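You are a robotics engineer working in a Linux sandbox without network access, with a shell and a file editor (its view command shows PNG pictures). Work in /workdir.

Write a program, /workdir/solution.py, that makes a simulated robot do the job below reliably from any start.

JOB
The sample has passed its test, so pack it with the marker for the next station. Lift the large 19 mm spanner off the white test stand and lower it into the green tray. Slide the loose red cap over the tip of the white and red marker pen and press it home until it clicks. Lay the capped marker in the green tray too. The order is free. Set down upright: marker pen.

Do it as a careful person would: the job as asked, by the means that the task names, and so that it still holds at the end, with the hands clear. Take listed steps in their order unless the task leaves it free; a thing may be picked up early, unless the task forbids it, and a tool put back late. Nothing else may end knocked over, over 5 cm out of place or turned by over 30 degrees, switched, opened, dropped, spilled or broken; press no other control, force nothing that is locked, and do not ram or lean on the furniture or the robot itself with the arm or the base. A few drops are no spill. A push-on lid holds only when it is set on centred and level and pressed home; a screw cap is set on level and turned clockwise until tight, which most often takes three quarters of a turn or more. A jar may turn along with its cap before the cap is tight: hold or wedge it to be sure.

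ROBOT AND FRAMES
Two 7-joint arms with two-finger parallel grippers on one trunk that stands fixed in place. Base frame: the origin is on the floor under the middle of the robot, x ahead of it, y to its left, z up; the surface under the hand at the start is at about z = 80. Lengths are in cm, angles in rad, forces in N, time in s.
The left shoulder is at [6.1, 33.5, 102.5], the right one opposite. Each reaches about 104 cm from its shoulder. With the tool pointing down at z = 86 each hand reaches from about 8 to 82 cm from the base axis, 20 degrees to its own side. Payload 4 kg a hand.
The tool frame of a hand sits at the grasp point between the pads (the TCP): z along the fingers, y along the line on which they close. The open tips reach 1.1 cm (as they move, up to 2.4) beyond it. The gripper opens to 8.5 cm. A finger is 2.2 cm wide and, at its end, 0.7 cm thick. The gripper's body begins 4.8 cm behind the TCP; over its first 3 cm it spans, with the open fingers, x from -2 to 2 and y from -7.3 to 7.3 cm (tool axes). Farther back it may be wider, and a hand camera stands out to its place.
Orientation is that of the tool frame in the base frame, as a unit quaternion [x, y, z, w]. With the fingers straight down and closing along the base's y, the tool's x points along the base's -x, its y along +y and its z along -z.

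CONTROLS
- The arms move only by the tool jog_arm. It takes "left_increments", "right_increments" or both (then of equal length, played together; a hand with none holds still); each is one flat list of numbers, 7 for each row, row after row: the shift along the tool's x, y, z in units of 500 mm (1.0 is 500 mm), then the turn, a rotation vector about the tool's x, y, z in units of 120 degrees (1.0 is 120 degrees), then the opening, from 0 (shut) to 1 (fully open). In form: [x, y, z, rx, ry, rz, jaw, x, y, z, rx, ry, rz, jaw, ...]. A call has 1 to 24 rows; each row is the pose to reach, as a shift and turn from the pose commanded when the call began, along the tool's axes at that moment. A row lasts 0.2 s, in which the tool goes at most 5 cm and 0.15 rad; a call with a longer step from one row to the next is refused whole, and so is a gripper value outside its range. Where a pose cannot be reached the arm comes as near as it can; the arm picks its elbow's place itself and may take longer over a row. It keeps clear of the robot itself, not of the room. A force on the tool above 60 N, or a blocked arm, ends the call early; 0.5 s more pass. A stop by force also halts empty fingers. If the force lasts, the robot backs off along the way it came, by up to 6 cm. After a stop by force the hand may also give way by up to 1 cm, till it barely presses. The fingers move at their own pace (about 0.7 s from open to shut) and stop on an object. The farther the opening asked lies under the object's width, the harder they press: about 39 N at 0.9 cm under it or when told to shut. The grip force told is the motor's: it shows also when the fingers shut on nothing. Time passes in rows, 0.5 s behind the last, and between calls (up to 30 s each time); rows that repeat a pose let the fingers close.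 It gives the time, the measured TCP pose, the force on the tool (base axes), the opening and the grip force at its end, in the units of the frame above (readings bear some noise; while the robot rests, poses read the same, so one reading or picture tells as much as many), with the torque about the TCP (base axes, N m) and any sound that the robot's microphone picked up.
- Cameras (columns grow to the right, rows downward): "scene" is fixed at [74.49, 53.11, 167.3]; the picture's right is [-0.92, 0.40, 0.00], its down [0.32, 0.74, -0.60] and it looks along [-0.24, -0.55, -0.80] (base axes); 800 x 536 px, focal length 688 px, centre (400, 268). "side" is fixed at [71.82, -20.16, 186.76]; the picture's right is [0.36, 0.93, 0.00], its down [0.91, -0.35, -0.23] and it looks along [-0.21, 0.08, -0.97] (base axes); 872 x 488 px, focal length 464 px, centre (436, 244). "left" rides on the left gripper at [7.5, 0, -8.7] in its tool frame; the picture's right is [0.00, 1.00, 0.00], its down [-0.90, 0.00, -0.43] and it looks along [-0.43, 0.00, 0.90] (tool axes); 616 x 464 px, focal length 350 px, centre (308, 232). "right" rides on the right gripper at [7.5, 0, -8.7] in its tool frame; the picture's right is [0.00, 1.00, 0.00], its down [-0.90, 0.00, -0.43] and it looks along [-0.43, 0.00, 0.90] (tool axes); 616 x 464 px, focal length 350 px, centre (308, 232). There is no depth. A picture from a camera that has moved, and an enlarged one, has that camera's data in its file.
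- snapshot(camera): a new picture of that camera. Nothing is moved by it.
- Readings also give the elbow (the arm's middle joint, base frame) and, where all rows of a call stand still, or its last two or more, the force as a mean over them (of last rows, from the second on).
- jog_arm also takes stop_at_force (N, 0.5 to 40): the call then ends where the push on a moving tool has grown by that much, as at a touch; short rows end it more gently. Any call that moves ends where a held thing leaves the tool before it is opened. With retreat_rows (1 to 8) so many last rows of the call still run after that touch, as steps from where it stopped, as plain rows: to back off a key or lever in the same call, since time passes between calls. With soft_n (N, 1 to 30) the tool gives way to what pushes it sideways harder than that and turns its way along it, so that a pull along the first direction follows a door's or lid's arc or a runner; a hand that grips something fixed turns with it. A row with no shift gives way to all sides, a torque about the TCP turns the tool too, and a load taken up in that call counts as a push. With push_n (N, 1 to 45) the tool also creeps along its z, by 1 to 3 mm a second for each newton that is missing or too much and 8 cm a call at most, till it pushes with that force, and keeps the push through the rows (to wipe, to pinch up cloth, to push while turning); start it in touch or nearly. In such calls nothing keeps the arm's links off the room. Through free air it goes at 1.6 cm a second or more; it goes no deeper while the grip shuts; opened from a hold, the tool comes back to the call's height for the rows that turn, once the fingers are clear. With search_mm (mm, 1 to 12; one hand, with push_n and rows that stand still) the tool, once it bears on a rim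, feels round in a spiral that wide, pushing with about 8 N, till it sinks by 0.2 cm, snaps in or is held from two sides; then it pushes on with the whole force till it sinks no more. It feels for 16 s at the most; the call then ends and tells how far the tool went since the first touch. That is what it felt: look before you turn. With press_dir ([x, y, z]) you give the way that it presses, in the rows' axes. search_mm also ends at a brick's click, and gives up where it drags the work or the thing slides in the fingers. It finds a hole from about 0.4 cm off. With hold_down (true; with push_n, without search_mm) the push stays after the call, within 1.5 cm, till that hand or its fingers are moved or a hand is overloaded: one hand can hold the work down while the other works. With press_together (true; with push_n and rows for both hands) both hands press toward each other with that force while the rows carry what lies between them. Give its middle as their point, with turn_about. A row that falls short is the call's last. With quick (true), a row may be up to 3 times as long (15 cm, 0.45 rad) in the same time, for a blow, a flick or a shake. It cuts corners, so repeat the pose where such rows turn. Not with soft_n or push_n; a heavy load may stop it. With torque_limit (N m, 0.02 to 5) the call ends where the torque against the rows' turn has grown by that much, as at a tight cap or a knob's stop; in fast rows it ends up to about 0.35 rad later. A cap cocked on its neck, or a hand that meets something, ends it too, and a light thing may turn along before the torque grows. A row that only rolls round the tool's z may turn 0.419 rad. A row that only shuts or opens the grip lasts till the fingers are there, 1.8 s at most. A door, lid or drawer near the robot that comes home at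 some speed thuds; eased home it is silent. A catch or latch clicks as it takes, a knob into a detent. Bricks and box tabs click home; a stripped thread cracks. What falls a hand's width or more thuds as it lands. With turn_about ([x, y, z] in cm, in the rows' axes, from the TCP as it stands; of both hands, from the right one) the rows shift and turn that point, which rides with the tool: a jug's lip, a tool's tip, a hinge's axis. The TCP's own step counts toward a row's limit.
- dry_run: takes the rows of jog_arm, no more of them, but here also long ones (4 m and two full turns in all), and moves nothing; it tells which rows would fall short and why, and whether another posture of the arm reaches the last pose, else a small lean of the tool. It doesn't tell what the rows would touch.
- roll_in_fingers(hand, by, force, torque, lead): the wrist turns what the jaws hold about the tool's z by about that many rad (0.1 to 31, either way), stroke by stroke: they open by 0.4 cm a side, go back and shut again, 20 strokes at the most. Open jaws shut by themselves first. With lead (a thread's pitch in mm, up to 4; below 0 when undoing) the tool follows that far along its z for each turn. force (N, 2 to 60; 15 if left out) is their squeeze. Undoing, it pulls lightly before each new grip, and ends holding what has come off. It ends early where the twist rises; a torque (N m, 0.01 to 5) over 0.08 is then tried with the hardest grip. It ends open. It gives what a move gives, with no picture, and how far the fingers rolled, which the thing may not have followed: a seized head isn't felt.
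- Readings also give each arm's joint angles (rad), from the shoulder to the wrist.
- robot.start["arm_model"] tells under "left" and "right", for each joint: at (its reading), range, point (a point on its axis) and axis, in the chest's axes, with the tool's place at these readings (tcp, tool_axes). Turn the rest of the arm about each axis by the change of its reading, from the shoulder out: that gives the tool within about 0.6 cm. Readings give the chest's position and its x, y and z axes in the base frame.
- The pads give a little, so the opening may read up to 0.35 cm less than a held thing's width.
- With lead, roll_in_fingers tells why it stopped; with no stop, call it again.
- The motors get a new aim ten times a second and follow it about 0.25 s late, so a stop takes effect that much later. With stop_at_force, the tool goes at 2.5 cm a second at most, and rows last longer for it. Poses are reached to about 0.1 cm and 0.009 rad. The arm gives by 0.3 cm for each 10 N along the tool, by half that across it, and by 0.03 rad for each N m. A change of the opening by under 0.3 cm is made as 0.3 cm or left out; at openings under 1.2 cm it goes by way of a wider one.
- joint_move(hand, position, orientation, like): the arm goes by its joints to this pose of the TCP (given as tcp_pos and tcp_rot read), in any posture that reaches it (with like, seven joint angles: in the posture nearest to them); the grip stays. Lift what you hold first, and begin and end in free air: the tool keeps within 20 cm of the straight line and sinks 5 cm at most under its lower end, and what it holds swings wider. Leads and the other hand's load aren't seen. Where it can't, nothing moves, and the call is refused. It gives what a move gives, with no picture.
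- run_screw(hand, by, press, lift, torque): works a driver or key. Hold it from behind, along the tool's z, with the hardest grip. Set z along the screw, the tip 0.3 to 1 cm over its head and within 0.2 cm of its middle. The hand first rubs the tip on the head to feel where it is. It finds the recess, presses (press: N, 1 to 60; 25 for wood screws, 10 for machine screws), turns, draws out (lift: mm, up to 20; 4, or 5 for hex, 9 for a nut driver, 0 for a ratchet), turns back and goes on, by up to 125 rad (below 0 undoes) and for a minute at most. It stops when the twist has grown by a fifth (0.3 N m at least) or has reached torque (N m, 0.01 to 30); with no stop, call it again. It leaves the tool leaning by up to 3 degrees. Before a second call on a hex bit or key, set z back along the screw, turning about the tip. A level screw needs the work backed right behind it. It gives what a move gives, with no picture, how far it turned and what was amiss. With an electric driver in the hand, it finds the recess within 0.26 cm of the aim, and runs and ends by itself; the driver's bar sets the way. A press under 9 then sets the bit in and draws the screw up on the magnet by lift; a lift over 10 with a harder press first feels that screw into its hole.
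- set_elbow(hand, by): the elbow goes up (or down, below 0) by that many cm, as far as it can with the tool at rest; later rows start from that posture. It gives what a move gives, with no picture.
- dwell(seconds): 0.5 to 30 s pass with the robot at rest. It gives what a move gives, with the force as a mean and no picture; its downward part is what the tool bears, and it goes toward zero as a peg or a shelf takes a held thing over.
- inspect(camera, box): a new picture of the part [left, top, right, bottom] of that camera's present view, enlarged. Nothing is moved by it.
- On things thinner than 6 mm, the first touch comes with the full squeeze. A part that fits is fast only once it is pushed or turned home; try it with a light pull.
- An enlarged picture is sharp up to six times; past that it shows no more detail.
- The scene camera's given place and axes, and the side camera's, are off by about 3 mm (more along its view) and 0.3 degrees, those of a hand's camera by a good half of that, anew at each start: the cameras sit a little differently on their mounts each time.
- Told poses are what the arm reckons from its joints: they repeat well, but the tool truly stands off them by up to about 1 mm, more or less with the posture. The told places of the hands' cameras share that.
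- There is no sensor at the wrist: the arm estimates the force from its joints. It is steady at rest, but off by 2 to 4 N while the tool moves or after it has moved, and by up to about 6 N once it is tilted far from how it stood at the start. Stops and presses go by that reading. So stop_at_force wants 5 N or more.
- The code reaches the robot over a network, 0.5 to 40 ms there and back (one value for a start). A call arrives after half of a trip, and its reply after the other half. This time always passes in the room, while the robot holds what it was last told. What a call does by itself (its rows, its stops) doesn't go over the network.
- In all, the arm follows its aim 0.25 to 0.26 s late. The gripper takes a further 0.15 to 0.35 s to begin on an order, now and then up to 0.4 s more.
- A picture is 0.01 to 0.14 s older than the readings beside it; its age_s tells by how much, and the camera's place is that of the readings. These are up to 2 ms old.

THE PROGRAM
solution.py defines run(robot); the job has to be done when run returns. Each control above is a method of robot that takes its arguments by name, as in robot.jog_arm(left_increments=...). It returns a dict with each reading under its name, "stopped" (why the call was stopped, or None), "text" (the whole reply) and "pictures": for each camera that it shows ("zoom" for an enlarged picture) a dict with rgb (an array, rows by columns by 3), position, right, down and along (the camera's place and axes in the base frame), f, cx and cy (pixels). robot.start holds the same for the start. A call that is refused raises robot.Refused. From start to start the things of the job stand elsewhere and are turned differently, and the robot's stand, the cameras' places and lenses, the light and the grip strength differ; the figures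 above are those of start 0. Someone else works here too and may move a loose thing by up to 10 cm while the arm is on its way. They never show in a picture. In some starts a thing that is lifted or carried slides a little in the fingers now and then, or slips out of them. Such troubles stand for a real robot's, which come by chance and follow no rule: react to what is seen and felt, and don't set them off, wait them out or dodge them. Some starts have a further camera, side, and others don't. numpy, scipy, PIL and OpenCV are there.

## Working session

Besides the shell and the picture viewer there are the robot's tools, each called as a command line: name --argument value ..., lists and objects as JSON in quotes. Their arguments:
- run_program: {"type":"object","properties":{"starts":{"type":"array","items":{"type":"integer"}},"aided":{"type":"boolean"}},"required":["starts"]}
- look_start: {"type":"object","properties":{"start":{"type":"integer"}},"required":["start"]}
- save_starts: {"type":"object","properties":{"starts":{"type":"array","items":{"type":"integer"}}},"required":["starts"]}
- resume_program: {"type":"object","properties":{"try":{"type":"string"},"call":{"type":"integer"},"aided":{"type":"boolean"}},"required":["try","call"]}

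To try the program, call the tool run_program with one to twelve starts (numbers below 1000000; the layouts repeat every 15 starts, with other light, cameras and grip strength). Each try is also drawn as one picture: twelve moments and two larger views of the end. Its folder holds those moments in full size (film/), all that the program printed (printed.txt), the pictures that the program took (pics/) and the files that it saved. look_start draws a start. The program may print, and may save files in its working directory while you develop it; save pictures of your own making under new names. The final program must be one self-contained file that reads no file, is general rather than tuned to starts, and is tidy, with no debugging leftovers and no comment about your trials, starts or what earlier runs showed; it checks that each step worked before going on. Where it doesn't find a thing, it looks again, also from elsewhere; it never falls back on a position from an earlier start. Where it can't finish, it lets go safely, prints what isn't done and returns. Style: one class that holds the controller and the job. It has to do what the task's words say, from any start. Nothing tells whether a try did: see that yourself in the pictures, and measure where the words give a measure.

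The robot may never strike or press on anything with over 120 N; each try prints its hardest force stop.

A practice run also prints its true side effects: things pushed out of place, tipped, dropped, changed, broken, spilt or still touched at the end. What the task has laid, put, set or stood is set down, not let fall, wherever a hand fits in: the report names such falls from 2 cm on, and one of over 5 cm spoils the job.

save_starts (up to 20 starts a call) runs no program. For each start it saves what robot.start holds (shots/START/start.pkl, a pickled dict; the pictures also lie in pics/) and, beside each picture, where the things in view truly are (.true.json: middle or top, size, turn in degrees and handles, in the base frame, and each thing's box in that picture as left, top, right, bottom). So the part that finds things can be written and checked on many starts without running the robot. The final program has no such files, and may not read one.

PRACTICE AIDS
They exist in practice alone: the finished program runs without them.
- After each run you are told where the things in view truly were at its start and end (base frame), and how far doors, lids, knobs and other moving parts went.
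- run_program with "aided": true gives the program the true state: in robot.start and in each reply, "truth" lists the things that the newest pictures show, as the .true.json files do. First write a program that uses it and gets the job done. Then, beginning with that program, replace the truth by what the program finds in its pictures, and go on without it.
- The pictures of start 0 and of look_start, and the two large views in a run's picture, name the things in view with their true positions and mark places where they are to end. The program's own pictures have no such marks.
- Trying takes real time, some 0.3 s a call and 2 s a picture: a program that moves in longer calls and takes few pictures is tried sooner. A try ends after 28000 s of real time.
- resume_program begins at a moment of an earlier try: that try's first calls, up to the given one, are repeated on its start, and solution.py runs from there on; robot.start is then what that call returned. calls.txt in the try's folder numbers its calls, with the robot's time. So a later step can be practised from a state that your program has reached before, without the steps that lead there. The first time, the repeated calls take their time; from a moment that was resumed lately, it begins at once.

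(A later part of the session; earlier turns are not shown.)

```bash
cd /workdir; cat src/b_job.py
```

```text
class Packer:
    """The controller and the job. A step that doesn't work out raises RuntimeError."""

    def __init__(self, robot):
        self.robot = robot
        self.now = robot.start
        self.opening = {hand: min(self.now[hand + "_width"], OPEN) for hand in SIDE}
        self.shoulder = {
            hand: self.now["chest position"]
            + np.dot(self.now["arm_model"][hand]["point"][1], self.now["chest axes"]) for hand in SIDE}
        self.first_pictures = {name: prepared(p) for name, p in self.now["pictures"].items()}
        self.first_tools = {hand: self.tool(hand) for hand in SIDE}
        self.held = dict.fromkeys(SIDE)     # hand -> the name of what it holds
        self.grip = {}                      # hand -> that thing's pose in the tool's frame
        self.rests = {}                     # name -> pose, of the things whose place is known
        self.lost = {}                      # name -> where it was last, of the others
        self.missing = []                   # a name for each search that was in vain
        self.set_down = set()               # what was set down by hand, rather than let fall
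        self.failed = []                    # poses, of tools and things, that didn't work out
        self.capped = False
        self.clicked = False
        self.face_down = False              # whether the spanner was last seen upside down
        self.pad = None                     # the top of the test stand's pad
        self.bare = None                    # map of the bare bench
        self.front = None                   # x of its front edge
        self.field = None                   # distances to the things that stand on it

    # ---- Moving ----

    def tool(self, hand):
        turn = Rotation.from_quat(self.now[hand + "_tcp_rot"]).as_rotvec()
        return pose(self.now[hand + "_tcp_pos"], turn)

    def held_pose(self, hand):
        return self.tool(hand) @ self.grip[hand]

    def rows(self, hand, path):
        steps = inv(self.tool(hand)) @ np.array(path)
        turns = Rotation.from_matrix(steps[:, :3, :3]).as_rotvec()
        for before, turn in zip(turns, turns[1:]):
            if norm(turn - before) > np.pi:     # keep counting past a half turn
                turn -= 2 * np.pi * unit(turn)
        jaws = np.full((len(steps), 1), self.opening[hand] / OPEN)
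        rows = np.hstack([steps[:, :3, 3] / 50, turns / np.radians(120), jaws])
        return {hand + "_increments": rows.ravel().tolist()}

    def jog(self, hand, path, **options):
        """Play a path, a pose a row. Returns why it was stopped, if it was."""
        for first in range(0, len(path), 22):
            rows = path[first:first + 22]
            self.now = self.robot.jog_arm(**self.rows(hand, rows), **options)
            heard = "".join(self.now["text"].split("heard")[1:])
            self.clicked |= "snap" in heard or "click" in heard
            self.check_holds()
            if self.now["stopped"]:
                return self.now["stopped"]
            distance, angle = gap_between(self.tool(hand), rows[-1])
            if "out of reach" in self.now["text"] and (distance > 0.7 or angle > 3):
                return "out of reach"
        return None

    def check_holds(self):
        for hand, name in self.held.items():
            if name and self.now[hand + "_width"] < 0.8:
                self.held[hand] = None
                self.lost[name] = self.held_pose(hand)[:3, 3]
                raise RuntimeError(f"the {name} slipped out of the {hand} hand")

    def follow(self, hand, path):
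        """Play a path; if it is stopped, come a little way back along it."""
        passed = np.vstack([[self.tool(hand)], path])
        trouble = self.jog(hand, path)
        if trouble:
            reached = np.argmin(np.add(*gap_between(self.tool(hand), passed)))
            self.jog(hand, self.line(hand, self.tool(hand), passed[max(reached - 3, 0)], 1.2))
            raise RuntimeError(f"the {hand} arm didn't get there ({trouble})")

    def posture(self, hand, tools):
        """The arm's stretch, its wrist's bend and roll and its upper arm's lean, with the elbow up."""
        arm = backed(tools, HAND)[..., :3, 3] - self.shoulder[hand]
        stretch, line = norm(arm, axis=-1, keepdims=True), unit(arm)
        cosine = np.clip((FOREARM ** 2 + stretch ** 2 - UPPER_ARM ** 2) / (2 * FOREARM * stretch), -1, 1)
        forearm = line * cosine - unit(Z - line * line[..., 2:]) * np.sqrt(1 - cosine ** 2)
        x, y, z = np.einsum("...ji,...j->i...", tools[..., :3, :3], forearm)
        lean = ((arm - FOREARM * forearm) * unit(line * (1, 1, 0))).sum(axis=-1) / UPPER_ARM
        return stretch[..., 0], np.arccos(np.clip(z, -1, 1)), -SIDE[hand] * np.arctan2(y, x), lean

    def strain(self, hand, tools):
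        """A cost that grows toward the limits of the arm, and as its wrist comes near the bench."""
        stretch, bend, roll, lean = self.posture(hand, tools)
        excess = [(stretch - 66) / 7, (40 - stretch) / 5, (bend - 1.75) / 0.3, (0.45 - bend) / 0.25,
                  (abs(roll) - 1.6) / 1.5, (abs(roll) - 2.3) / 0.35, (0.3 - lean) / 0.2,
                  (BENCH + 15 - backed(tools, HAND)[..., 2, 3]) / 3]
        beyond = (stretch > 71.8) | (bend > 2.0) | (abs(roll) > 2.85)
        return (np.maximum(excess, 0) ** 2).sum(axis=0) + BARRED * beyond

    def line(self, hand, start, end, pace):
        """Poses along a straight line; the hand rolls the way round that its wrist allows."""
        lean = swing(start[:3, 2], end[:3, 2])
        rest = inv(pose(turn=lean) @ start) @ end
        short = np.arctan2(rest[1, 0], rest[0, 0])
        unturned = gap_between(start, self.tool(hand))[1] < 5
        wrist = self.now[hand + "_joint angles"][6] if unturned else self.posture(hand, start)[2]
        paths = []
        for roll in (short, short - np.copysign(2 * np.pi, short)):
            turn = np.hypot(norm(lean), roll)
            count = max(norm(end[:3, 3] - start[:3, 3]) / pace, turn / min(pace / 20, 0.125))
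            shares = np.linspace(0, 1, int(count) + 2)[1:, None]
            paths.append(pose(turn=shares * lean) @ start @ pose(turn=shares * roll * Z))
            paths[-1][:, :3, 3] = start[:3, 3] + shares * (end - start)[:3, 3]
            if abs(roll) < 0.3 or abs(np.unwrap([wrist, *self.posture(hand, paths[-1])[2]])[-1]) < np.pi + 0.01:
                return paths[-1]
        return paths[0]

    def move(self, hand, goal, pace=1.2):
        self.follow(hand, self.line(hand, self.tool(hand), goal, pace))

    def feel(self, hand, goal, pace=0.5):
        """Move straight toward the goal until something is touched. Returns the way left."""
        for _ in range(3):
            start = self.tool(hand)
            if not self.jog(hand, self.line(hand, start, goal, pace), stop_at_force=6):
                return 0.0
            rest = gap_between(self.tool(hand), goal)[0]
            if rest < 1 or gap_between(start, self.tool(hand))[0] < 0.6:
                break
        return rest

    def set_opening(self, hand, opening):
        self.opening[hand] = opening
        self.jog(hand, [self.tool(hand)])

    # ---- Keeping clear ----

    def tray_depth(self, points):
        """How far inside the tray's inner walls points are, seen from above."""
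        if "tray" not in self.rests:
            return np.full(points.shape[:-1], -99.0)
        local = carried(inv(self.rests["tray"]), points)
        return (TRAY[:2] - TRAY_WALL - abs(local[..., :2])).min(axis=-1)

    def room(self, points):
        """The distance from points to what stands fixed on the bench."""
        if self.field is None:
            return np.full(points.shape[:-1], 99.0)
        cells = np.moveaxis(points - (*AREA[0], BENCH + 0.5), -1, 0)
        room = ndimage.map_coordinates(self.field, cells, order=1, mode="nearest")
        return np.maximum(room, self.tray_depth(points) + 1)

    def loose_balls(self, without=None):
        return [moved(thing, thing_balls(name))
                for name, thing in self.rests.items() if name in LYING and name != without]

    def balls(self, hand, opening=None):
        """The hand and what it holds as balls in the tool's frame."""
        balls = hand_balls(opening or max(self.opening[hand], self.now[hand + "_width"]))
        if self.held[hand]:
            balls = np.vstack([balls, moved(self.grip[hand], thing_balls(self.held[hand]))])
        return balls

    def clearance(self, points, without=None, others=()):
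        """The distance from points to all that is on the bench, but for one thing, and to other balls."""
        wall = np.hypot(abs(self.tray_depth(points) + TRAY_WALL / 2) - TRAY_WALL / 2,
                        np.maximum(points[..., 2] - BENCH - TRAY[2], 0))
        room = np.min([wall, self.room(points), points[..., 1] - RIGHTMOST], axis=0)
        others = [*others, *self.loose_balls(without)]
        if self.pad is not None:
            others.append(STAND + (*self.pad, 0))
        for balls in others:
            gaps = cdist(points.reshape(-1, 3), balls[:, :3]) - balls[:, 3]
            room = np.minimum(room, gaps.min(axis=1).reshape(room.shape))
        return room

    def crowding(self, hand, tools, opening=None, target=None, low=False, alone=False):
        """By how much the hand at each pose lacks its margin to the things round it.

        The target is not kept clear of, nor is the other arm if alone; low lets the hand
        come down to the bench.
        """
        balls, mate = self.balls(hand, opening), OTHER[hand]
        points = carried(tools, balls[:, :3])
        wrist = backed(self.tool(mate), HAND)[:3, 3]
        arm = [moved(self.tool(mate), self.balls(mate)) + (0, 0, 0, 1),
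               np.linspace((*wrist, 8), (*self.now[mate + "_elbow"], 8), 5)]
        room = np.minimum(self.clearance(points, target, () if alone else arm),
                          points[..., 2] - BENCH + low * MARGIN)
        return np.maximum(MARGIN - (room - balls[:, 3]).min(axis=-1), 0)

    def ways(self, hand, goal):
        """Paths up, over and down to the goal; they may swerve, and turn and raise a long load on the way."""
        def through(*poses):
            return np.vstack([self.line(hand, a, b, pace) for a, b in zip(poses, poses[1:])])

        start = self.tool(hand)
        pace = 2.0 if self.held[hand] else 3.2
        twists, arches = ((0, 20, -20, 40, -40), (0, 6)) if self.held[hand] == "spanner" else ([0], [0])
        for rise in (0, 2, 4, 6, 8, 11, 14, 18, 23):
            height = min(start[2, 3], goal[2, 3]) + rise
            first, last = (raised(end, max(height - end[2, 3], 0)) for end in (start, goal))
            up, over, down = through(start, first), through(first, last), through(last, goal)
            yield np.vstack([up, over, down])
            thirds = over[[len(over) // 4, len(over) * 2 // 3]]
            aside = np.cross((last - first)[:3, 3], Z)
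            for swerve, twist, arch in product((0, 0.12, -0.12, 0.25, -0.25), twists, arches):
                if (swerve or twist or arch) and len(over) > 3:
                    bends = turned(Z, twist) @ thirds
                    bends[:, :3, 3] = thirds[:, :3, 3] + swerve * aside + arch * Z
                    yield np.vstack([up, through(first, *bends, last), down])
            if not self.held[hand] and rise in (0, 11):
                yield np.vstack([up, through(first, self.home(hand), goal)])

    def hazard(self, hand, path):
        """A cost for carrying a load high, near the bench's edge or over things it could fall on."""
        load = carried(path @ self.grip[hand], thing_balls(self.held[hand])[:, :3])
        below = load * (1, 1, 0) + (BENCH + 8) * Z
        over_things = np.maximum(8 - self.room(below).min(axis=1), 1.5 * self.near("pen", below, 4))
        by_edge = np.maximum(self.front + 8 - load[..., 0].mean(axis=1), 0)
        return 0.15 * load[..., 2].max() + (0.04 * np.maximum(over_things, 0) ** 2 + 0.05 * by_edge).sum()

    def home(self, hand):
        return pose((50, 26 * SIDE[hand], BENCH + 30)) @ turned(X, 180)

    def route(self, hand, goal, onward=(), careful=True):
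        """The best path to the goal that the arm can follow; careful ones touch nothing."""
        ends = np.array([self.tool(hand), goal])
        at_ends = self.crowding(hand, ends)
        options = []
        for path in self.ways(hand, goal):
            places = path[:, :3, 3]
            crowding = self.crowding(hand, path)
            allowed = ((cdist(places, ends[:, :3, 3]) < 8) * at_ends).max(axis=1) + 0.2
            if careful and (crowding > np.maximum(allowed, MARGIN - 0.3)).any():
                continue
            cost = (3 * (crowding ** 2).sum() + 3 * (self.strain(hand, path) >= BARRED).sum()
                    + 0.03 * norm(np.diff(places, axis=0), axis=1).sum())
            if self.held[hand]:
                cost += self.hazard(hand, path)
            if self.held[hand] == "spanner":    # it may sag
                cost += 0.2 * (self.crowding(hand, raised(path, -2)) ** 2).sum()
            options.append((cost, path))
        options.sort(key=lambda option: option[0])
        for _, path in options[:2] + options[4:12:6]:
            picks = np.unique(np.linspace(0, len(path) - 1, 23).round().astype(int))
            if "short" not in self.robot.dry_run(**self.rows(hand, [*path[picks], *onward]))["text"]:
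                return path
        return None

    def untwist(self, hand):
        """Take a twisted arm high over the bench and into a plain posture. Returns whether it moved."""
        joints = abs(np.array(self.now[hand + "_joint angles"]))
        if joints[[0, 2, 4, 6]].max() < (1.8 if self.held[hand] else 0.8):
            return False
        home, tool = self.home(hand), self.tool(hand)
        shift = (home - tool)[:3, 3]
        for aloft in (pose(shift) @ tool, raised(tool, max(shift[2], 0))):
            path = self.route(hand, aloft)
            if path is not None:
                self.follow(hand, path)
                with suppress(self.robot.Refused):
                    self.now = self.robot.joint_move(
                        hand=hand, position=home[:3, 3].tolist(), like=PLAIN_POSTURE,
                        orientation=Rotation.from_matrix(home[:3, :3]).as_quat().tolist())
                self.check_holds()
                return True
        return False

    def go(self, hand, goal):
        path = self.route(hand, goal)
        if path is None and self.untwist(hand):
            path = self.route(hand, goal)
        if path is None and not self.held[hand]:
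            path = self.route(hand, goal, careful=False)
        if path is None:
            raise RuntimeError(f"the {hand} hand has no free way")
        self.follow(hand, path)

    def misgiving(self, tools):
        """A cost for being like poses that didn't work out."""
        gaps = [gap_between(failed, tools) for failed in self.failed]
        return sum(4 * np.exp(-(distance / 2) ** 2 - (angle / 15) ** 2) for distance, angle in gaps)
< truncated lines 283-732 >
...360, 2)) @ pose((-0.2, 0, LYING["spanner"]))
        points = carried(spots, OUTLINES["spanner"][0])
        room = self.tray_depth(points).min(axis=1)
        return spots, 6 * (room.max() - room) + BARRED * (room < 0.8) + self.near("pen", points, 5) ** 2

    def put(self, hand, in_tray=False, limit=25):
        """Set the held thing down. Returns False if this hand can't reach a good place for it."""
        name, mate = self.held[hand], OTHER[hand]
        hover = TRAY[2] + 2.5 if in_tray else 3.5
        for looks in range(4):
            if in_tray:
                self.find("tray")
            before = self.tool(hand)
            spots, costs = self.tray_spots(hand) if in_tray else self.bench_spots(hand)
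            tools = spots @ inv(self.grip[hand])
            if name == "spanner":       # turning it takes much room
                costs += (gap_between(before, tools)[1] / 55) ** 2
            index = self.approach(hand, tools, raised(tools, hover), costs + 1 + tools[:, 2, 2], limit + looks)
            if index is None:
                return False
            if looks and gap_between(before, self.tool(hand))[0] < 2.5:
                break
            if in_tray and not self.held[mate]:
                self.watch(mate, self.rests["tray"][:3, 3] + 4 * Z)
            pictures = self.look(self.held_pose(hand)[:3, 3], 26 if in_tray else 17)
            if name != "cap":
                self.look_in_hand(hand, pictures)
            tray = self.rests.get("tray")
            if in_tray and self.look_for("tray", pictures):
                # Half hidden by the arm, it shows whether it has moved rather than exactly where it is.
                distance, angle = gap_between(tray, self.rests.pop("tray"))
                if distance < 2 and angle < 5:
                    self.rests["tray"] = tray
        # Fingers that reach past the thing touch down before it does.
        balls = moved(tools[index], self.balls(hand))
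        goal = raised(tools[index], BENCH + in_tray * TRAY_FLOOR - (balls[:, 2] - balls[:, 3]).min())
        if self.feel(hand, raised(goal, 1.5)) > 0.3 or self.feel(hand, raised(goal, -2), 0.15) > 3.2:
            self.failed.append(tools[index])
            self.move(hand, raised(goal, hover))
            if in_tray:
                self.rests.pop("tray", None)
            raise RuntimeError(f"the {name} met something on its way down")
        if not stands(spots[index]):
            self.move(hand, raised(self.tool(hand), 0.2))
        self.rests[name] = spots[index]
        self.set_down.add(name)
        self.let_go(hand, STANDOFF if in_tray else 6)
        if in_tray:
            self.look_for(name)
        return True

    def lower(self, hand):
        """Set the held thing down on whatever is below it."""
        self.feel(hand, raised(self.tool(hand), BENCH - self.tool(hand)[2, 3]))
        self.lost[self.held[hand]] = self.held_pose(hand)[:3, 3]
        self.let_go(hand)

    def fetch(self, hand, name):
        """Get a thing into a hand; the other hand brings it nearer if need be."""
        mate = OTHER[hand]
        if self.held[hand] == name or self.held[mate] != name and self.pick(hand, name):
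            return
        brought = (self.held[mate] == name or self.pick(mate, name)) and self.put(mate)
        if not (brought and self.pick(hand, name)):
            raise RuntimeError(f"the {name} is out of reach")

    # ---- Working with both hands ----

    def workplaces(self):
        """A few places on the open bench between the arms, the best first, each with its worth."""
        cells, free = self.open_bench()
        worth = np.minimum(free, 11) - 0.15 * norm(cells[..., :2] - (55, 0), axis=-1)
        for _ in range(4):
            best = np.unravel_index(worth.argmax(), worth.shape)
            yield cells[best], worth[best]
            worth[norm(cells - cells[best], axis=-1) < 5] = -BARRED

    def turn_spanner_over(self):
        """Pass the spanner from the left hand to the right one, which grips it from its other face."""
        self.fetch("left", "spanner")
        self.park("right")
        place, _ = next(self.workplaces())
        height, heading, dip, roll = np.array(list(product(
            (13, 16, 19, 22), range(-30, 31, 15), range(0, 31, 10), range(0, 360, 15)))).T
        tools = pose(place + np.outer(height, Z)) @ turned(Z, heading) @ turned(X, 90 + dip) @ turned(Z, roll)
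        station, lean, flipped = np.array(list(product((-4.5, 4.5), range(-40, 41, 10), (0, 180)))).T
        grasps = pose(np.outer(station, X)) @ turned(Y, lean) @ turned(Z, flipped) @ pose(-1.2 * Z)
        grasps = pose(inv(self.grip["left"])[0, 3] * X) @ grasps
        taking = tools[:, None] @ self.grip["left"] @ grasps
        costs = (2 * self.strain("right", taking) + 4 * (1 + taking[..., 2, 2]) + (lean / 30) ** 2).min(axis=1)
        if self.approach("left", tools, tools, costs + height / 6 - dip / 15) is None:
            raise RuntimeError("there is no room for turning the spanner over")
        self.look_in_hand("left", self.look(self.held_pose("left")[:3, 3], 17))
        spanner = self.held_pose("left")
        grasps = spanner @ grasps
        self.opening["right"] = 5.0
        index = self.approach("right", grasps, backed(grasps, STANDOFF), (lean / 30) ** 2, alone=True)
        if index is None or self.feel("right", grasps[index]) > 0.7:
            raise RuntimeError("the right hand doesn't get at the spanner")
        self.seize("right", "spanner", spanner @ turned(X, 180))
        self.let_go("left", STANDOFF)
        self.park("left")

    def meeting(self):
        """A pose for the marker low over the open bench, and the cap's roll about it."""
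        rolls = turned(X, np.arange(0, 360, 15))
        marker_tool, cap_tool = inv(self.grip["right"]), pose((CAP_HOME, 0, 0)) @ inv(self.grip["left"])
        # Cameras at right angles see the joint best, and the hands must not meet.
        right = moved(marker_tool, hand_balls(4.0))
        lefts = [moved(tool, hand_balls(1.8)) for tool in rolls @ cap_tool]
        gaps = np.array([(cdist(right[:, :3], left[:, :3]) - right[:, 3:] - left[:, 3]).min() for left in lefts])
        pairs = 6 * rolls[:, 1, 1] ** 2 + 3 * np.maximum(2 - gaps, 0) ** 2
        steps = np.arange(len(rolls))
        stroke = pose(np.outer((0, 3.5, 7), X))[:, None]
        options = []
        for (place, worth), height, heading, rise in product(
                self.workplaces(), (7, 9, 12), range(60, 121, 15), (20, 35, 45, 55)):
            markers = pose(place + height * Z) @ turned(Z, heading) @ turned(Y, -rise) @ pose(-3 * X) @ rolls
            costs = {}
            for hand, tools in (("right", markers[None] @ marker_tool), ("left", markers @ stroke @ cap_tool)):
                crossed = np.maximum(18 - SIDE[hand] * (backed(tools, HAND)[..., 1, 3] - place[1]), 0) / 8
                costs[hand] = (self.strain(hand, tools) + 2 * (1 + tools[..., 2, 2]) ** 2 + crossed ** 2
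                               + 30 * self.crowding(hand, tools, alone=True) ** 2 + self.misgiving(tools)
                               + self.crowding(hand, raised(tools, -2), alone=True) ** 2).max(axis=0)
            total = costs["right"][:, None] + costs["left"][(steps[:, None] + steps) % len(rolls)] + pairs
            roll, apart = np.unravel_index(total.argmin(), total.shape)
            options.append((total.min() + height / 6 - worth / 3, markers[roll], rolls[apart]))
        return min(options, key=lambda option: option[0])[1:]

    def cap_goal(self, roll, along):
        """The left tool's pose that puts the cap on the marker's axis, so far along it."""
        return self.held_pose("right") @ roll @ pose((along, 0, 0)) @ inv(self.grip["left"])

    def cap_on_marker(self):
        """The cap's pose in the marker's frame."""
        return inv(self.held_pose("right")) @ self.held_pose("left")

    def sight_joint(self):
        """Let each hand's camera measure, against its own part, how the other part sits in its pads."""
        span = {"left": CAP_FRONT, "right": np.inf}
        for hand in ("right", "left"):
            mate, pictures = OTHER[hand], [self.snapshot(hand)]
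            own, other = self.held_pose(hand), self.held_pose(mate)
            found = fit(self.held[hand], own, pictures, (0.4, 0.2, 0, 0, 0, 0), 0.25, up_to=span[hand])
            along, aside, _ = (inv(own) @ found)[:3, 3]
            seen = self.slid(mate, pictures, span[mate])
            if seen is None:
                return False
            seen = pose(-aside * own[:3, 1]) @ seen
            if hand == "right":
                self.note_grip(hand, own @ pose(along * X))
            else:
                seen = seen @ pose((inv(seen) @ other)[0, 3] * X)
            self.note_grip(mate, seen)
        return True

    def align(self, roll):
        """Bring the cap's mouth just before the nib, on the marker's axis. Returns whether it is there."""
        for gap in (2.2, 1.3, 1.3, 1.3, 1.3, 1.3):
            self.move("left", self.cap_goal(roll, CAP_AT_NIB + gap))
            if self.sight_joint():
                cap = self.cap_on_marker()
                offset = norm((cap[:3, 3] + ROUND["cap"][0][0] * cap[:3, 0])[1:])
                if gap < 2 and offset < 0.15 and norm(cap[1:3, 0]) < np.radians(3):
                    self.move("left", self.cap_goal(roll, CAP_AT_NIB + 0.5))
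                    return True
        return False

    def cap_marker(self):
        marker, roll = self.meeting()
        self.make_way("left", marker[:3, 3] - 8 * Y)
        self.failed.append(marker @ inv(self.grip["right"]))
        self.go("right", self.failed[-1])
        self.look_in_hand("right")
        self.go("left", self.cap_goal(roll, CAP_AT_NIB + 4))
        self.clicked = False
        for tries in range(4):
            if not self.align(roll) and tries < 2:
                continue
            self.feel("left", self.cap_goal(roll, CAP_HOME - 0.3), 0.25)
            push = dict(push_n=18 + 4 * tries, press_dir=(-self.grip["left"][:3, 0]).tolist())
            short = self.cap_on_marker()[0, 3] - CAP_HOME
            if short < 1:
                self.jog("left", [self.tool("left")] * 10, **push)
            elif tries and short < 2.5:
                self.jog("left", [self.tool("left")] * 10, search_mm=3, **push)
            if self.clicked:
                break
            self.move("left", self.cap_goal(roll, CAP_AT_NIB + 3))
            self.look_in_hand("right")
        else:
            self.put("left")
            raise RuntimeError("the cap doesn't click home")
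        self.capped = True
        self.held["left"] = "pen"
        self.grip["left"] = self.grip["left"] @ pose((-CAP_HOME, 0, 0))
        self.let_go("right")
        self.look_in_hand("left")
        self.park("right")

    # ---- The job ----

    def packed(self, name):
        if name not in self.set_down or name not in self.rests:
            return False
        thing = self.rests[name]
        points = carried(thing, thing_balls(name)[:, :3])
        settled = stands(thing) if name == "pen" else points[:, 2].max() < BENCH + 2.5
        return settled and self.tray_depth(points).min() > -0.3

    def pack_pen(self):
        if not self.capped:
            self.fetch("left", "cap")
            self.fetch("right", "marker")
            self.fetch("left", "cap")
            if all(self.held.values()):
                self.cap_marker()
        if self.capped:
            self.fetch("left", "pen")
            if not (self.put("left", True) or self.put("left")):
                raise RuntimeError("there is no place for the marker")

    def pack_spanner(self):
        if "spanner" not in self.held.values():
            self.find("spanner")
            on_stand = self.rests["spanner"][2, 3] > PLATE_TOP
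            if not (self.pick("left", "spanner", 5 if on_stand else 25) or self.pick("right", "spanner")
                    or self.pick("left", "spanner")):
                raise RuntimeError("the spanner is out of reach")
        hand = "left" if self.held["left"] == "spanner" else "right"
        if not (self.put(hand, True, 25 if hand == "left" else 6) or self.put(hand)):
            raise RuntimeError("there is no place for the spanner")

    def check_tray(self):
        """See where the tray, the pen and the spanner are now, and which face of the spanner is up."""
        self.find("tray")
        self.park("right")
        middle = self.rests["tray"][:3, 3] + 4 * Z
        if not self.held["left"]:
            self.watch("left", middle, (42, 52))
        pictures = self.look(middle, 22)
        for name in ("tray", "pen", "spanner"):
            if name in self.rests and not self.look_for(name, pictures):
                self.find(name)
        if pictures and self.packed("spanner"):
            up, down = match("jaw", self.rests["spanner"] @ turned(X, (0, 180)), pictures)
            self.face_down = down > up + 0.08

    def attempt(self, step, *arguments):
        """Do a step; if it fails, tell why and draw the empty hands back."""
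        try:
            step(*arguments)
        except (RuntimeError, self.robot.Refused) as trouble:
            print(f"Setback: {trouble}.")
            if step != self.draw_back:
                self.attempt(self.draw_back)

    def draw_back(self):
        for hand in SIDE:
            if not self.held[hand] and self.tool(hand)[2, 3] < BENCH + 8:
                self.move(hand, backed(self.tool(hand), 6))

    def empty_hands(self):
        for hand in SIDE:
            for step in (self.put, self.put, self.put, self.lower):
                if self.held[hand]:
                    self.attempt(step, hand)

    def work(self):
        self.survey()
        for _ in range(4):
            if self.face_down:
                self.face_down = False
                self.attempt(self.turn_spanner_over)
            for name, step in (("pen", self.pack_pen), ("spanner", self.pack_spanner)):
                for _ in range(6):
                    if not self.packed(name):
                        self.attempt(step)
                self.empty_hands()
            self.attempt(self.check_tray)
            if self.packed("pen") and self.packed("spanner") and not self.face_down:
                break
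        for hand in SIDE:
            self.attempt(self.park, hand)
        undone = [text for text, done in (("the cap is not on the marker", self.capped),
                                          ("the marker does not stand in the tray", self.packed("pen")),
                                          ("the spanner does not lie in the tray", self.packed("spanner")),
                                          ("the spanner is upside down", not self.face_down))
                  if not done]
        print("Not done: " + "; ".join(undone) + "." if undone else "Done.")


def run(robot):
    Packer(robot).work()
```

```bash
cd /workdir; sed -n 280,520p src/b_job.py
```

```text
        """A cost for being like poses that didn't work out."""
        gaps = [gap_between(failed, tools) for failed in self.failed]
        return sum(4 * np.exp(-(distance / 2) ** 2 - (angle / 15) ** 2) for distance, angle in gaps)

    def approach(self, hand, tools, standoffs, costs, limit=25, **clearance):
        """Go to the standoff of the best of these poses. Returns its index, or None if none is good."""
        distance, angle = gap_between(self.tool(hand), standoffs)
        costs = (costs + self.strain(hand, tools) + self.strain(hand, standoffs) / 3
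                 + self.misgiving(tools) + distance / 200 + angle / 400)
        best = np.argsort(costs)[:1500]
        for share, weight in ((0, 2), (0.3, 1), (0.6, 1), (1, 1)):
            passing = tools[best] + share * (standoffs[best] - tools[best])
            costs[best] += weight * self.crowding(hand, passing, low=True, **clearance) ** 2
        best = best[np.argsort(costs[best])]
        best = best[costs[best] <= limit]
        best = [best[rank] for rank in (0, 1, 4, 12, 30, 70) if rank < len(best)]
        for last_try in (False, True):
            for index in best:
                path = self.route(hand, standoffs[index], [tools[index]])
                if path is not None:
                    self.follow(hand, path)
                    return index
            if last_try or not (best and self.untwist(hand)):
                return None

    def make_way(self, hand, point):
        """Take a hand out of the way of the other one, which is to work at the point."""
        if not self.held[hand]:
            self.park(hand)
        elif SIDE[hand] * (self.tool(hand)[1, 3] - point[1]) < 17:
            ahead, aside, up = np.array(list(product((7, 11, 15), (19, 23, 28), (6, 9, 13, 19)))).T
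            tools = np.tile(self.tool(hand), (len(up), 1, 1))
            tools[:, :3, 3] = np.column_stack([self.front + ahead, point[1] + SIDE[hand] * aside, BENCH + up])
            self.approach(hand, tools, tools, up / 6 + abs(ahead - 12) / 8 + abs(aside - 23) / 8)

    # ---- Looking ----

    def camera(self, hand):
        """The present place and lens of a hand's camera."""
        first = self.first_pictures[hand]
        change = self.tool(hand) @ inv(self.first_tools[hand])
        return dict(first, position=carried(change, first["position"][None])[0],
                    axes=change[:3, :3] @ first["axes"])

    def snapshot(self, camera):
        return prepared(self.robot.snapshot(camera=camera)["pictures"][camera])

    def look(self, point, radius, hands=SIDE):
        """Pictures of the point's surroundings from each hand's camera that has it in view."""
        pictures = []
        for hand in hands:
            camera = self.camera(hand)
            if not in_view(camera, point):
                continue
            size, pixel = camera["rgb"].shape[1::-1], project(camera, point)
            half = radius * camera["f"] / norm(point - camera["position"])
            if half > size[1] / 2.5:
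                pictures.append(self.snapshot(hand))
            else:
                box = np.clip([pixel - half, pixel + half], 0, size).astype(int).ravel().tolist()
                pictures.append(prepared(self.robot.inspect(camera=hand, box=box)["pictures"]["zoom"]))
        return pictures

    def aiming(self, hand, eye, target):
        """The tool's pose at which its camera looks from the eye at the target."""
        along = unit(np.subtract(target, eye))
        right = unit(np.cross(along, Z + unit((eye - self.shoulder[hand]) * (1, 1, 0))))
        first = self.first_pictures[hand]
        wanted, known = pose(eye), pose(first["position"])
        wanted[:3, :3] = np.column_stack([right, np.cross(along, right), along])
        known[:3, :3] = first["axes"]
        return wanted @ inv(known) @ self.first_tools[hand]

    def take_post(self, hand, eye, target):
        """Bring an empty hand's camera to a lookout given for the left side."""
        mirror = (1, SIDE[hand], 1)
        goal = self.aiming(hand, np.multiply(eye, mirror), np.multiply((*target, BENCH), mirror))
        if gap_between(self.tool(hand), goal)[0] > 1:
            self.opening[hand] = OPEN
            self.go(hand, goal)

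    def park(self, hand):
        if not self.held[hand]:
            self.take_post(hand, *PARKING)

    def watch(self, hand, point, distances=(33, 42, 52, 62), leans=(10, 22, 35, 50), sides=range(0, 360, 30),
              unlike=()):
        """Point an empty hand's camera at the point: near, steeply, and unlike these pictures."""
        distance, lean, side = np.array(list(product(distances, leans, sides))).T
        eyes = point + distance[:, None] * (turned(Z, side) @ turned(Y, lean))[:, :3, 2]
        tools = np.array([self.aiming(hand, eye, point) for eye in eyes])
        crossed = np.maximum(24 - SIDE[hand] * (eyes[:, 1] - self.tool(OTHER[hand])[1, 3]), 0)
        costs = distance / 20 + lean / 40 + crossed / 3
        for picture in unlike:
            costs += np.maximum(0.5 - norm(unit(eyes - point) - unit(picture["position"] - point), axis=1), 0) * 30
        self.opening[hand] = OPEN
        return self.approach(hand, tools, tools, costs) is not None

    def sweep(self, posts):
        """Pictures from the empty hands at each of these lookouts and from their parking places."""
        pictures = []
        for hand in SIDE:
            if not self.held[hand]:
                for eye, target in (*posts, PARKING):
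                    self.attempt(self.take_post, hand, eye, target)
                    pictures.append(self.snapshot(hand))
        return pictures

    def ground(self, points):
        """The height of the highest known surface below each point."""
        depth = self.tray_depth(points)
        level = BENCH + TRAY_FLOOR * (depth > 0)
        off = 0 if self.pad is None else norm((points - self.pad)[..., :2], axis=-1)
        for top, over in ((PLATE_TOP, off < 12), (PAD_TOP, off < PAD_RADIUS + 1.3),
                          (BENCH + TRAY[2], abs(depth + TRAY_WALL / 2) < 0.8)):
            level[over & (points[..., 2] > top - 0.5)] = top
        return level

    def covered(self, points):
        """Which points lie on the bench under something."""
        return (self.room(points) < 0) & (points[..., 2] < BENCH + 2.5)

    def can_rest(self, name, poses):
        """At which poses the thing is on the bench, not inside anything and, if tilted, borne by something."""
        points = carried(poses, thing_balls(name)[:, :3])
        buried = self.room(points) < -0.3
        in_plate = (self.room(points * (1, 1, 0)) < -1.2) & (abs(points[..., 2] - PLATE_TOP + 1) < 0.8)
        aloft = points[..., 2] > points[..., 2].min(axis=1, keepdims=True) + 0.7
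        touching = (self.clearance(points, name) < 2.2) | (points[..., 2] - self.ground(points) < 0.9)
        borne = (aloft & touching).any(axis=1) & (buried.mean(axis=1) < 0.3) & (in_plate.sum(axis=1) < 2)
        on_bench = (poses[:, 0, 3] > self.front - 2) | (self.tray_depth(poses[:, :3, 3]) > 0)
        return on_bench & np.where(propped(poses), borne, buried.mean(axis=1) < 0.7)

    def refined(self, name, guess, pictures):
        """The resting pose near a guess that fits the pictures best, and how well it does."""
        if name == "tray":
            found = fit(name, guess, pictures, (2.5, 2.5, 0, 0, 0, 8), 2.0)
            return found, match(name, found[None], pictures, 0.5)[0]
        points = carried(guess, thing_balls(name)[:, :3])
        low = points[points[:, 2].argmin()]
        height = self.ground(low[None] if abs(guess[2, 0]) > 0.01 else points).max() + LYING[name]
        guess = raised(guess, height - low[2])
        frame = pose((*low[:2], height) if propped(guess) else guess[:3, 3],
                     np.arctan2(-guess[0, 1], guess[1, 1]) * Z)
        spread = (0.4, 0.4, 0, 0, 4 * propped(guess), 0 if stands(guess) else 8 if name == "cap" else 3)
        found = fit(name, guess, pictures, spread, frame=frame, covered=self.covered)
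        score = match(name, found[None], pictures, 0.15, covered=self.covered)[0]
        if propped(guess):
            rise = np.sign(guess[2, 0]) * found[2, 0] * np.ptp(thing_balls(name)[:, 0])
            score *= 0.85 * (rise > 1.2 and self.can_rest(name, found[None])[0])
        return found, score

    def candidates(self, name, pictures, area):
        """The few most likely poses, each unlike the others, of the thing in the area.

        As heights are unknown, a small thing must be wholly in view, and mostly in two pictures.
        """
        poses = np.array(guesses(name, pictures, area)).reshape(-1, 4, 4)
        if name != "tray":
            views = sum(in_view(picture, carried(poses, thing_balls(name)[:, :3])) for picture in pictures)
            poses = poses[(views > 0).all(axis=1) & ((views > 1).mean(axis=1) > 0.4)]
            poses = poses[~propped(poses) if self.field is None else self.can_rest(name, poses)]
        slack = 2.0 if name == "tray" else 0.35
        scores = [match(name, poses[i:i + 2000], pictures, slack, covered=self.covered)
                  for i in range(0, len(poses), 2000)]
        poses = poses[np.argsort(-np.concatenate([[], *scores]))]
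        chosen = []
        for rest in (poses[~propped(poses)], poses[propped(poses)]):
            for _ in range(4):
                if len(rest):
                    chosen.append(rest[0])
                    distance, angle = gap_between(rest[0], rest)
                    rest = rest[(distance > 1.2) | (angle > 12)]
        return chosen

    def search(self, name, pictures, area=AREA):
        """Note where the pictures show the thing at rest: where it was, or else in the area.

        Returns whether they do.
        """
        def likelihood(found):
            unseen = self.covered(carried(found[0], OUTLINES[name][0])).mean()
            return found[1] * (1.3 - unseen) / (8 + self.misgiving(found[0]))

        best, score, known = None, 0, self.rests.pop(name, None)
        if known is not None:
            self.lost[name] = known[:3, 3]
            if pictures:
                best, score = self.refined(name, known, pictures)
        if len(pictures) > (name != "tray") and score < 1.4 * SEEN[name]:
            fits = [self.refined(name, guess, pictures) for guess in self.candidates(name, pictures, area)]
            other, other_score = max(fits, key=likelihood, default=(None, 0))
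            if score < max(SEEN[name], 0.75 * other_score):
                best, score = other, other_score
        if score >= SEEN[name]:
            self.rests[name] = best
        return name in self.rests

    def look_for(self, name, pictures=None):
        """Search round the place where the thing was last. Returns whether it is there."""
        point = self.rests[name][:3, 3] if name in self.rests else self.lost[name]
        area = point[:2] + np.array([[-25], [25]])
        return self.search(name, pictures or self.look(point, 20), area)

    def find(self, name):
        """Make sure that the thing's place is known, looking from elsewhere if need be."""
        if name in self.rests:
            return
        if self.missing.count(name) > 1:
            raise RuntimeError(f"the {name} is nowhere to be seen")
        if name in self.lost:
            point = self.lost[name] = np.append(self.lost[name][:2], BENCH + 2)
            for hand in sorted(SIDE, key=lambda hand: -SIDE[hand] * point[1]):
                if not self.held[hand]:
                    if name != "tray":
                        self.make_way(OTHER[hand], point)
                    pictures = []
                    while len(pictures) < 3 and self.watch(hand, point, (38, 46, 56), unlike=pictures):
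                        pictures.append(self.snapshot(hand))
                    if self.look_for(name, pictures):
                        return
        for posts in (POSTS[:1], POSTS[1:]):
            if self.search(name, self.sweep(posts)):
                return
        self.missing.append(name)
        raise RuntimeError(f"the {name} wasn't found")

    def find_mouth(self, hand):
        """Look along the lying cap to tell its open end from its closed one."""
        cap = self.rests["cap"]
        heading = np.degrees(np.arctan2(cap[1, 0], cap[0, 0]))
        sides = heading + np.add.outer((0, 180), (0, -15, 15, -30, 30)).ravel()
        if not self.watch(hand, cap[:3, 3], (22, 28, 36, 46), (45, 55), sides):
            raise RuntimeError("the cap's ends can't be seen")
        pictures = self.look(cap[:3, 3], 6, [hand])
        if not self.look_for("cap", pictures):
            raise RuntimeError("the cap isn't where it was")
        cap = self.rests["cap"]
        if not stands(cap):
            if (pictures[0]["position"] - cap[:3, 3]) @ cap[:3, 0] > 0:
                cap = cap @ turned(Z, 180)
```

```bash
cd /workdir; sed -n 520,736p src/b_job.py
```

```text
                cap = cap @ turned(Z, 180)
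            self.rests["cap"] = cap if hollowness(cap, pictures[0]) > 0.25 else cap @ turned(Z, 180)

    def slid(self, hand, pictures, up_to=np.inf):
        """The pose that the held thing has slid to between the pads, or None if it isn't seen."""
        name, guess = self.held[hand], self.held_pose(hand)
        spreads = [(size, 0.1, 0.6 * size, 0, 8 * size, 0.4) for size in (0.25, 0.7, 1.4)]
        fits = np.array([fit(name, guess, pictures, spread, spread[0] / 2, up_to=up_to) for spread in spreads])
        scores = match(name, fits, pictures, 0.1, up_to)
        return fits[np.argmax(scores > 0.9 * scores.max())] if scores.max() > 0.7 * SEEN[name] else None

    def note_grip(self, hand, thing):
        """Note the held thing's pose, brought into the plane midway between the pads."""
        grip = inv(self.tool(hand)) @ thing
        grip[:3, :3] = pose(turn=swing(grip[:3, 0], unit(grip[:3, 0] * (1, 0, 1))))[:3, :3] @ grip[:3, :3]
        grip[1, 3] = 0
        if self.held[hand] in ROUND:
            grip[:3, 1] = -np.copysign(Y, grip[0, 0])
            grip[:3, 2] = np.cross(grip[:3, 0], grip[:3, 1])
        self.grip[hand] = grip

    def look_in_hand(self, hand, pictures=None):
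        """Measure the held thing's pose anew. Returns whether it is seen."""
        thing = self.slid(hand, pictures or [self.snapshot(hand)])
        if thing is not None:
            self.note_grip(hand, thing)
        return thing is not None

    def survey(self):
        """Find the things of the job and map what else stands on the bench."""
        pictures = [self.first_pictures[hand] for hand in SIDE] + self.sweep(POSTS[:1])
        for name in ("tray", "cap", "marker", "spanner"):
            if not self.search(name, pictures):
                self.attempt(self.find, name)
        spanner = self.rests.get("spanner")
        if spanner is not None and spanner[2, 3] > PLATE_TOP:
            self.pad = np.append(spanner[:2, 3] + BALANCE * spanner[:2, 0], PAD_TOP)
        self.map_bench(pictures + [self.snapshot(name) for name in self.first_pictures if name not in SIDE])

    def map_bench(self, pictures):
        """Carve away all the space through which the bare bench or the tray is seen."""
        cells = level_grid(1.0, BENCH)[:, :, 0]
        small = np.vstack(self.loose_balls("spanner") or [(55, 0, BENCH)])[:, :2]
        off = cdist(cells.reshape(-1, 3)[:, :2], small).min(axis=1).reshape(cells.shape[:2])
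        seeds = off < 4
        for _ in range(2):
            masks = [bare_pixels(picture, cells[seeds]) for picture in pictures]
            self.bare = seen_through(pictures, masks, cells) | (off < 2.5)
            self.front = cells[np.argmax(self.bare.sum(axis=1) > 15), 0, 0]
            by_tray = (abs(self.tray_depth(cells) + 7) < 4) & (abs(cells[..., 0] - self.front - 10) < 7)
            seeds = ndimage.binary_erosion(self.bare) | by_tray
        if "tray" in self.rests:
            masks = [mask | tray_pixels(picture, self.rests["tray"]) for picture, mask in zip(pictures, masks)]
        voxels = level_grid(1.0, BENCH + np.arange(CLUTTER) + 0.5)
        filled = np.cumprod(~seen_through(pictures, masks, voxels), axis=2).astype(bool)
        filled[~filled[:, :, 2] | (off < 2.5) | (cells[..., 0] < self.front + 2)] = False
        filled[self.tray_depth(cells) > -2] = False
        if self.pad is not None:
            by_spanner = (abs(carried(inv(self.rests["spanner"]), cells)[..., :2]) < (17, 8)).all(axis=-1)
            filled[by_spanner, int(PLATE_TOP - BENCH - 1):] = False
        self.bare = ndimage.binary_closing(self.bare, iterations=2) & ~filled[:, :, 0]
        self.bare |= (self.tray_depth(cells) > -2) & (cells[..., 0] >= self.front)
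        filled = np.pad(filled, ((0, 0), (0, 0), (0, 15)))
        outside, inside = ndimage.distance_transform_edt(~filled), ndimage.distance_transform_edt(filled)
        self.field = outside - inside + filled - 0.5

    def open_bench(self):
        """A map of how far each place on the bench is from its edge and from anything on it."""
        cells = level_grid(1.0, BENCH)[:, :, 0]
        free = self.bare & (self.tray_depth(cells) < -1)
        for balls in self.loose_balls():
            free &= (cdist(cells.reshape(-1, 3)[:, :2], balls[:, :2]).min(axis=1) > 1.5).reshape(free.shape)
        return cells, ndimage.distance_transform_edt(free)

    # ---- Picking up and setting down ----

    def grasps(self, name):
        """Tool poses from which the resting thing can be gripped, and what speaks against each."""
        thing = self.rests[name]
        down = turned(X, 180)
        if stands(thing):
            heading, lean = np.array(list(product(range(0, 360, 15), range(-45, 46, 5)))).T
            tools = thing @ pose((ROUND[name][-1][1] - 1.3, 0, 0)) @ turned(Y, 90) @ turned(Z, heading)
            return backed(tools @ turned(Y, lean) @ down, 1.1), ((lean - 15) / 16) ** 2
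        stations, best_station, best_lean, heading_costs = LYING_GRASPS[name]
        station, flipped, lean, roll = np.array(list(product(
            stations, (0, 1), range(-45, 46, 5), range(-32, 33, 8)))).T
        tools = (thing @ pose(np.outer(station, X)) @ turned(X, roll) @ turned(Y, lean)
                 @ turned(Z, 180 * flipped) @ down)
        # The tips go as far past the thing's axis as the ground below allows.
        deeper = 0.7 * propped(thing)
        headroom = np.minimum(tools[:, 2, 3] - self.ground(tools[:, :3, 3]), 1.7 + deeper) - 0.1
        tilt = abs(tools[:, 2, :3])
        past = np.minimum((headroom - 1.1 * tilt[:, 0] - 1.6 * tilt[:, 1]) / tilt[:, 2], 1.2 + deeper)
        bite = past + 0.55 * np.tan(np.radians(abs(lean)))
        costs = (((station - best_station) / 3) ** 2 + ((lean - best_lean) / 22) ** 2 + (roll / 16) ** 2
                 + (np.maximum(0.6 - bite, 0) / 0.3) ** 2 + np.take(heading_costs, flipped.astype(int)))
        return tools @ pose(np.outer(past - finger_tip(1.7), Z)), costs

    def close_in(self, hand, name, grasp, looks):
        """Come down to just over the thing, with up to two looks. Returns the grasp, or None if it moved."""
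        for look, standoff in enumerate((STANDOFF, 4.5)):
            if look:
                self.opening[hand] = 4.0
                self.move(hand, backed(grasp, standoff))
            if look < looks:
                before = self.rests[name]
                if not self.search(name, self.look(before[:3, 3], 20, [hand])):
                    return None
                distance, angle = gap_between(before, self.rests[name])
                if distance > 1.2 or angle > 8:
                    return None
                grasp = self.rests[name] @ inv(before) @ grasp
        return grasp

    def pick(self, hand, name, limit=25):
        """Lift a thing. Returns False if this hand has no good way to grip it."""
        if self.held[hand] and not self.put(hand):
            raise RuntimeError(f"the {hand} hand isn't free")
        if self.now[hand + "_joint angles"][5] < 0:     # a wrist that is bent backward has little play
            self.untwist(hand)
        for looks in (2, 2, 2, 1, 1, 0):
            self.find(name)
            self.make_way(OTHER[hand], self.rests[name][:3, 3])
            if name == "cap" and hand == "left" and not stands(self.rests[name]):
                self.find_mouth(hand)
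            tools, costs = self.grasps(name)
            self.opening[hand] = 6.5
            index = self.approach(hand, tools, backed(tools, STANDOFF), costs, limit, opening=3.0, target=name)
            if index is None:
                return False
            grasp = self.close_in(hand, name, tools[index], looks)
            if grasp is not None:
                break
            self.move(hand, backed(tools[index], STANDOFF))
        thing = self.rests.pop(name)
        self.lost[name] = thing[:3, 3]
        self.set_down.discard(name)
        self.failed += [thing, grasp]
        crowding = self.crowding(hand, grasp[None], 4.0, name, low=True)[0]
        self.opening[hand] = max(4.0 - 2 * crowding, 2.6)
        self.move(hand, backed(grasp, 4.5))
        rest = self.feel(hand, grasp)
        if rest > 0.7:
            raise RuntimeError(f"the fingers met something on their way to the {name}")
        self.move(hand, backed(grasp, rest + 0.15 * (rest > 0)))
        self.seize(hand, name, thing)
        del self.failed[-2:]
        self.lift(hand)
        return True

    def seize(self, hand, name, thing):
        """Shut the fingers on the thing at this pose."""
        opening = self.opening[hand]
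        self.set_opening(hand, 0.0)
        if not 1.0 < self.now[hand + "_width"] < 2.3:
            self.set_opening(hand, opening)
            raise RuntimeError(f"the {hand} hand didn't get hold of the {name}")
        self.held[hand] = name
        self.note_grip(hand, thing)

    def lift(self, hand):
        """Raise the gripped thing, after drawing it out from under whatever may overhang it."""
        way, heading = np.array(list(product(range(9), range(0, 360, 15)))).T
        tools = pose(way[:, None] * turned(Z, heading)[:, :3, 0] + 0.3 * Z) @ self.tool(hand)
        load = carried(tools @ self.grip[hand], thing_balls(self.held[hand])[:, :3])
        room = self.room(load).min(axis=1)
        if room[0] < 0.8 and load[0, :, 2].max() < BENCH + 2:
            costs = way / 4 + 2 * np.maximum(2 - room, 0) ** 2 + self.crowding(hand, tools, low=True) ** 2
            self.feel(hand, tools[costs.argmin()])
        self.move(hand, raised(self.tool(hand), 2.5), 0.6)

    def let_go(self, hand, way=6):
        self.held[hand] = None
        self.set_opening(hand, 4.0)
        self.move(hand, backed(self.tool(hand), way))

    def bench_spots(self, hand):
        """Poses for the held thing on the open bench within reach of both hands, with costs."""
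        name = self.held[hand]
        cells, free = self.open_bench()
        places = cells[::2, ::2][free[::2, ::2] > 2.5]
        along_fingers = -self.grip[hand][2, 0]
        if name in ("cap", "pen") and along_fingers > (0.8 if name == "cap" else 0.3):
            rest = pose((0, 0, -ROUND[name][0][0])) @ turned(Y, -90)
        else:
            rest = pose((0, 0, LYING[name]))
        spots = (pose(places)[:, None] @ turned(Z, np.arange(0, 360, 15)) @ rest).reshape(-1, 4, 4)
        under = carried(spots, thing_balls(name)[:, :3])[..., :2] - AREA[0]
        room = ndimage.map_coordinates(free, np.moveaxis(under, -1, 0), order=1).min(axis=1)
        far = [np.maximum(norm((spots[:, :3, 3] - shoulder)[:, :2], axis=1) - 63, 0) / 4
               for shoulder in self.shoulder.values()]
        return spots, np.maximum(6 - room, 0) ** 2 / 8 + BARRED * (room < 1) + np.square(far).sum(axis=0)

    def near(self, name, points, distance):
        """By how much each set of points comes nearer than that to a thing, seen from above."""
        if name not in self.rests:
            return 0
        balls = moved(self.rests[name], thing_balls(name))
        gaps = norm(points[..., None, :2] - balls[:, :2], axis=-1) - balls[:, 3]
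        return np.maximum(distance - gaps.min(axis=(-2, -1)), 0)

    def tray_spots(self, hand):
        """Poses in the tray, with costs: the pen upright in a corner, the spanner across it."""
        floor = raised(self.rests["tray"], TRAY_FLOOR)
        if self.held[hand] == "pen":
            corners = np.array(list(product((-1, 1), (-1, 1), [0]))) * (TRAY - 3.8)
            spots = floor @ pose(corners)[:, None] @ turned(Z, np.arange(0, 360, 15)) @ turned(Y, -90)
            spots = raised(spots.reshape(-1, 4, 4), -ROUND["pen"][0][0])
            overhang = np.maximum(self.front + 2 - spots[:, 0, 3], 0)
            aside = (spots[:, 1, 3] - floor[1, 3]) / 30
            return spots, 1 - aside + 2 * overhang + self.near("spanner", spots[:, None, :3, 3], 4) ** 2
        spots = floor @ turned(Z, np.arange(0, 360, 2)) @ pose((-0.2, 0, LYING["spanner"]))
        points = carried(spots, OUTLINES["spanner"][0])
        room = self.tray_depth(points).min(axis=1)
        return spots, 6 * (room.max() - room) + BARRED * (room < 0.8) + self.near("pen", points, 5) ** 2
```

```bash
cd /workdir; ls runs/030_start214 runs/030_start214/film; ls runs/030_start214/pics | head -120 | tr '\n' ' '; wc -l runs/030_start214/calls.txt
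```

```text
runs/030_start214:
calls.txt
film
film.png
pics
printed.txt
solution.py

runs/030_start214/film:
00_0s.png
01_18s.png
02_41s.png
03_63s.png
04_82s.png
05_103s.png
06_123s.png
07_149s.png
08_178s.png
09_225s.png
10_266s.png
11_309s.png
000_left.json 000_left.png 000_right.json 000_right.png 000_scene.json 000_scene.png 000_side.json 000_side.png 005_left.json 005_left.png 008_left.json 008_left.png 016_right.json 016_right.png 020_right.json 020_right.png 021_scene.json 021_scene.png 022_side.json 022_side.png 026_left.json 026_left.png 028_left.json 028_left.png 043_right.json 043_right.png 047_right.json 047_right.png 050_right.json 050_right.png 056_zoom.json 056_zoom.png 060_left.json 060_left.png 062_left.json 062_left.png 074_left.json 074_left.png 078_left.json 078_left.png 081_left.json 081_left.png 087_right.json 087_right.png 091_right.json 091_right.png 094_right.json 094_right.png 098_left.json 098_left.png 101_left.json 101_left.png 105_right.json 105_right.png 108_right.json 108_right.png 111_left.json 111_left.png 115_left.json 115_left.png 118_left.json 118_left.png 121_left.json 121_left.png 125_right.json 125_right.png 128_right.json 128_right.png 131_right.json 131_right.png 135_right.json 135_right.png 138_left.json 138_left.png 157_left.json 157_left.png 161_left.json 161_left.png 166_right.json 166_right.png 170_right.json 170_right.png 173_right.json 173_right.png 176_left.json 176_left.png 180_left.json 180_left.png 183_right.json 183_right.png 186_right.json 186_right.png 189_left.json 189_left.png 193_left.json 193_left.png 196_left.json 196_left.png 199_left.json 199_left.png 202_right.json 202_right.png 206_right.json 206_right.png 209_right.json 209_right.png 212_right.json 212_right.png 216_right.json 216_right.png 218_right.json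 218_right.png 230_right.json 230_right.png 234_right.json 234_right.png 237_right.json 237_right.png 270_left.json 270_left.png 280 runs/030_start214/calls.txt
```

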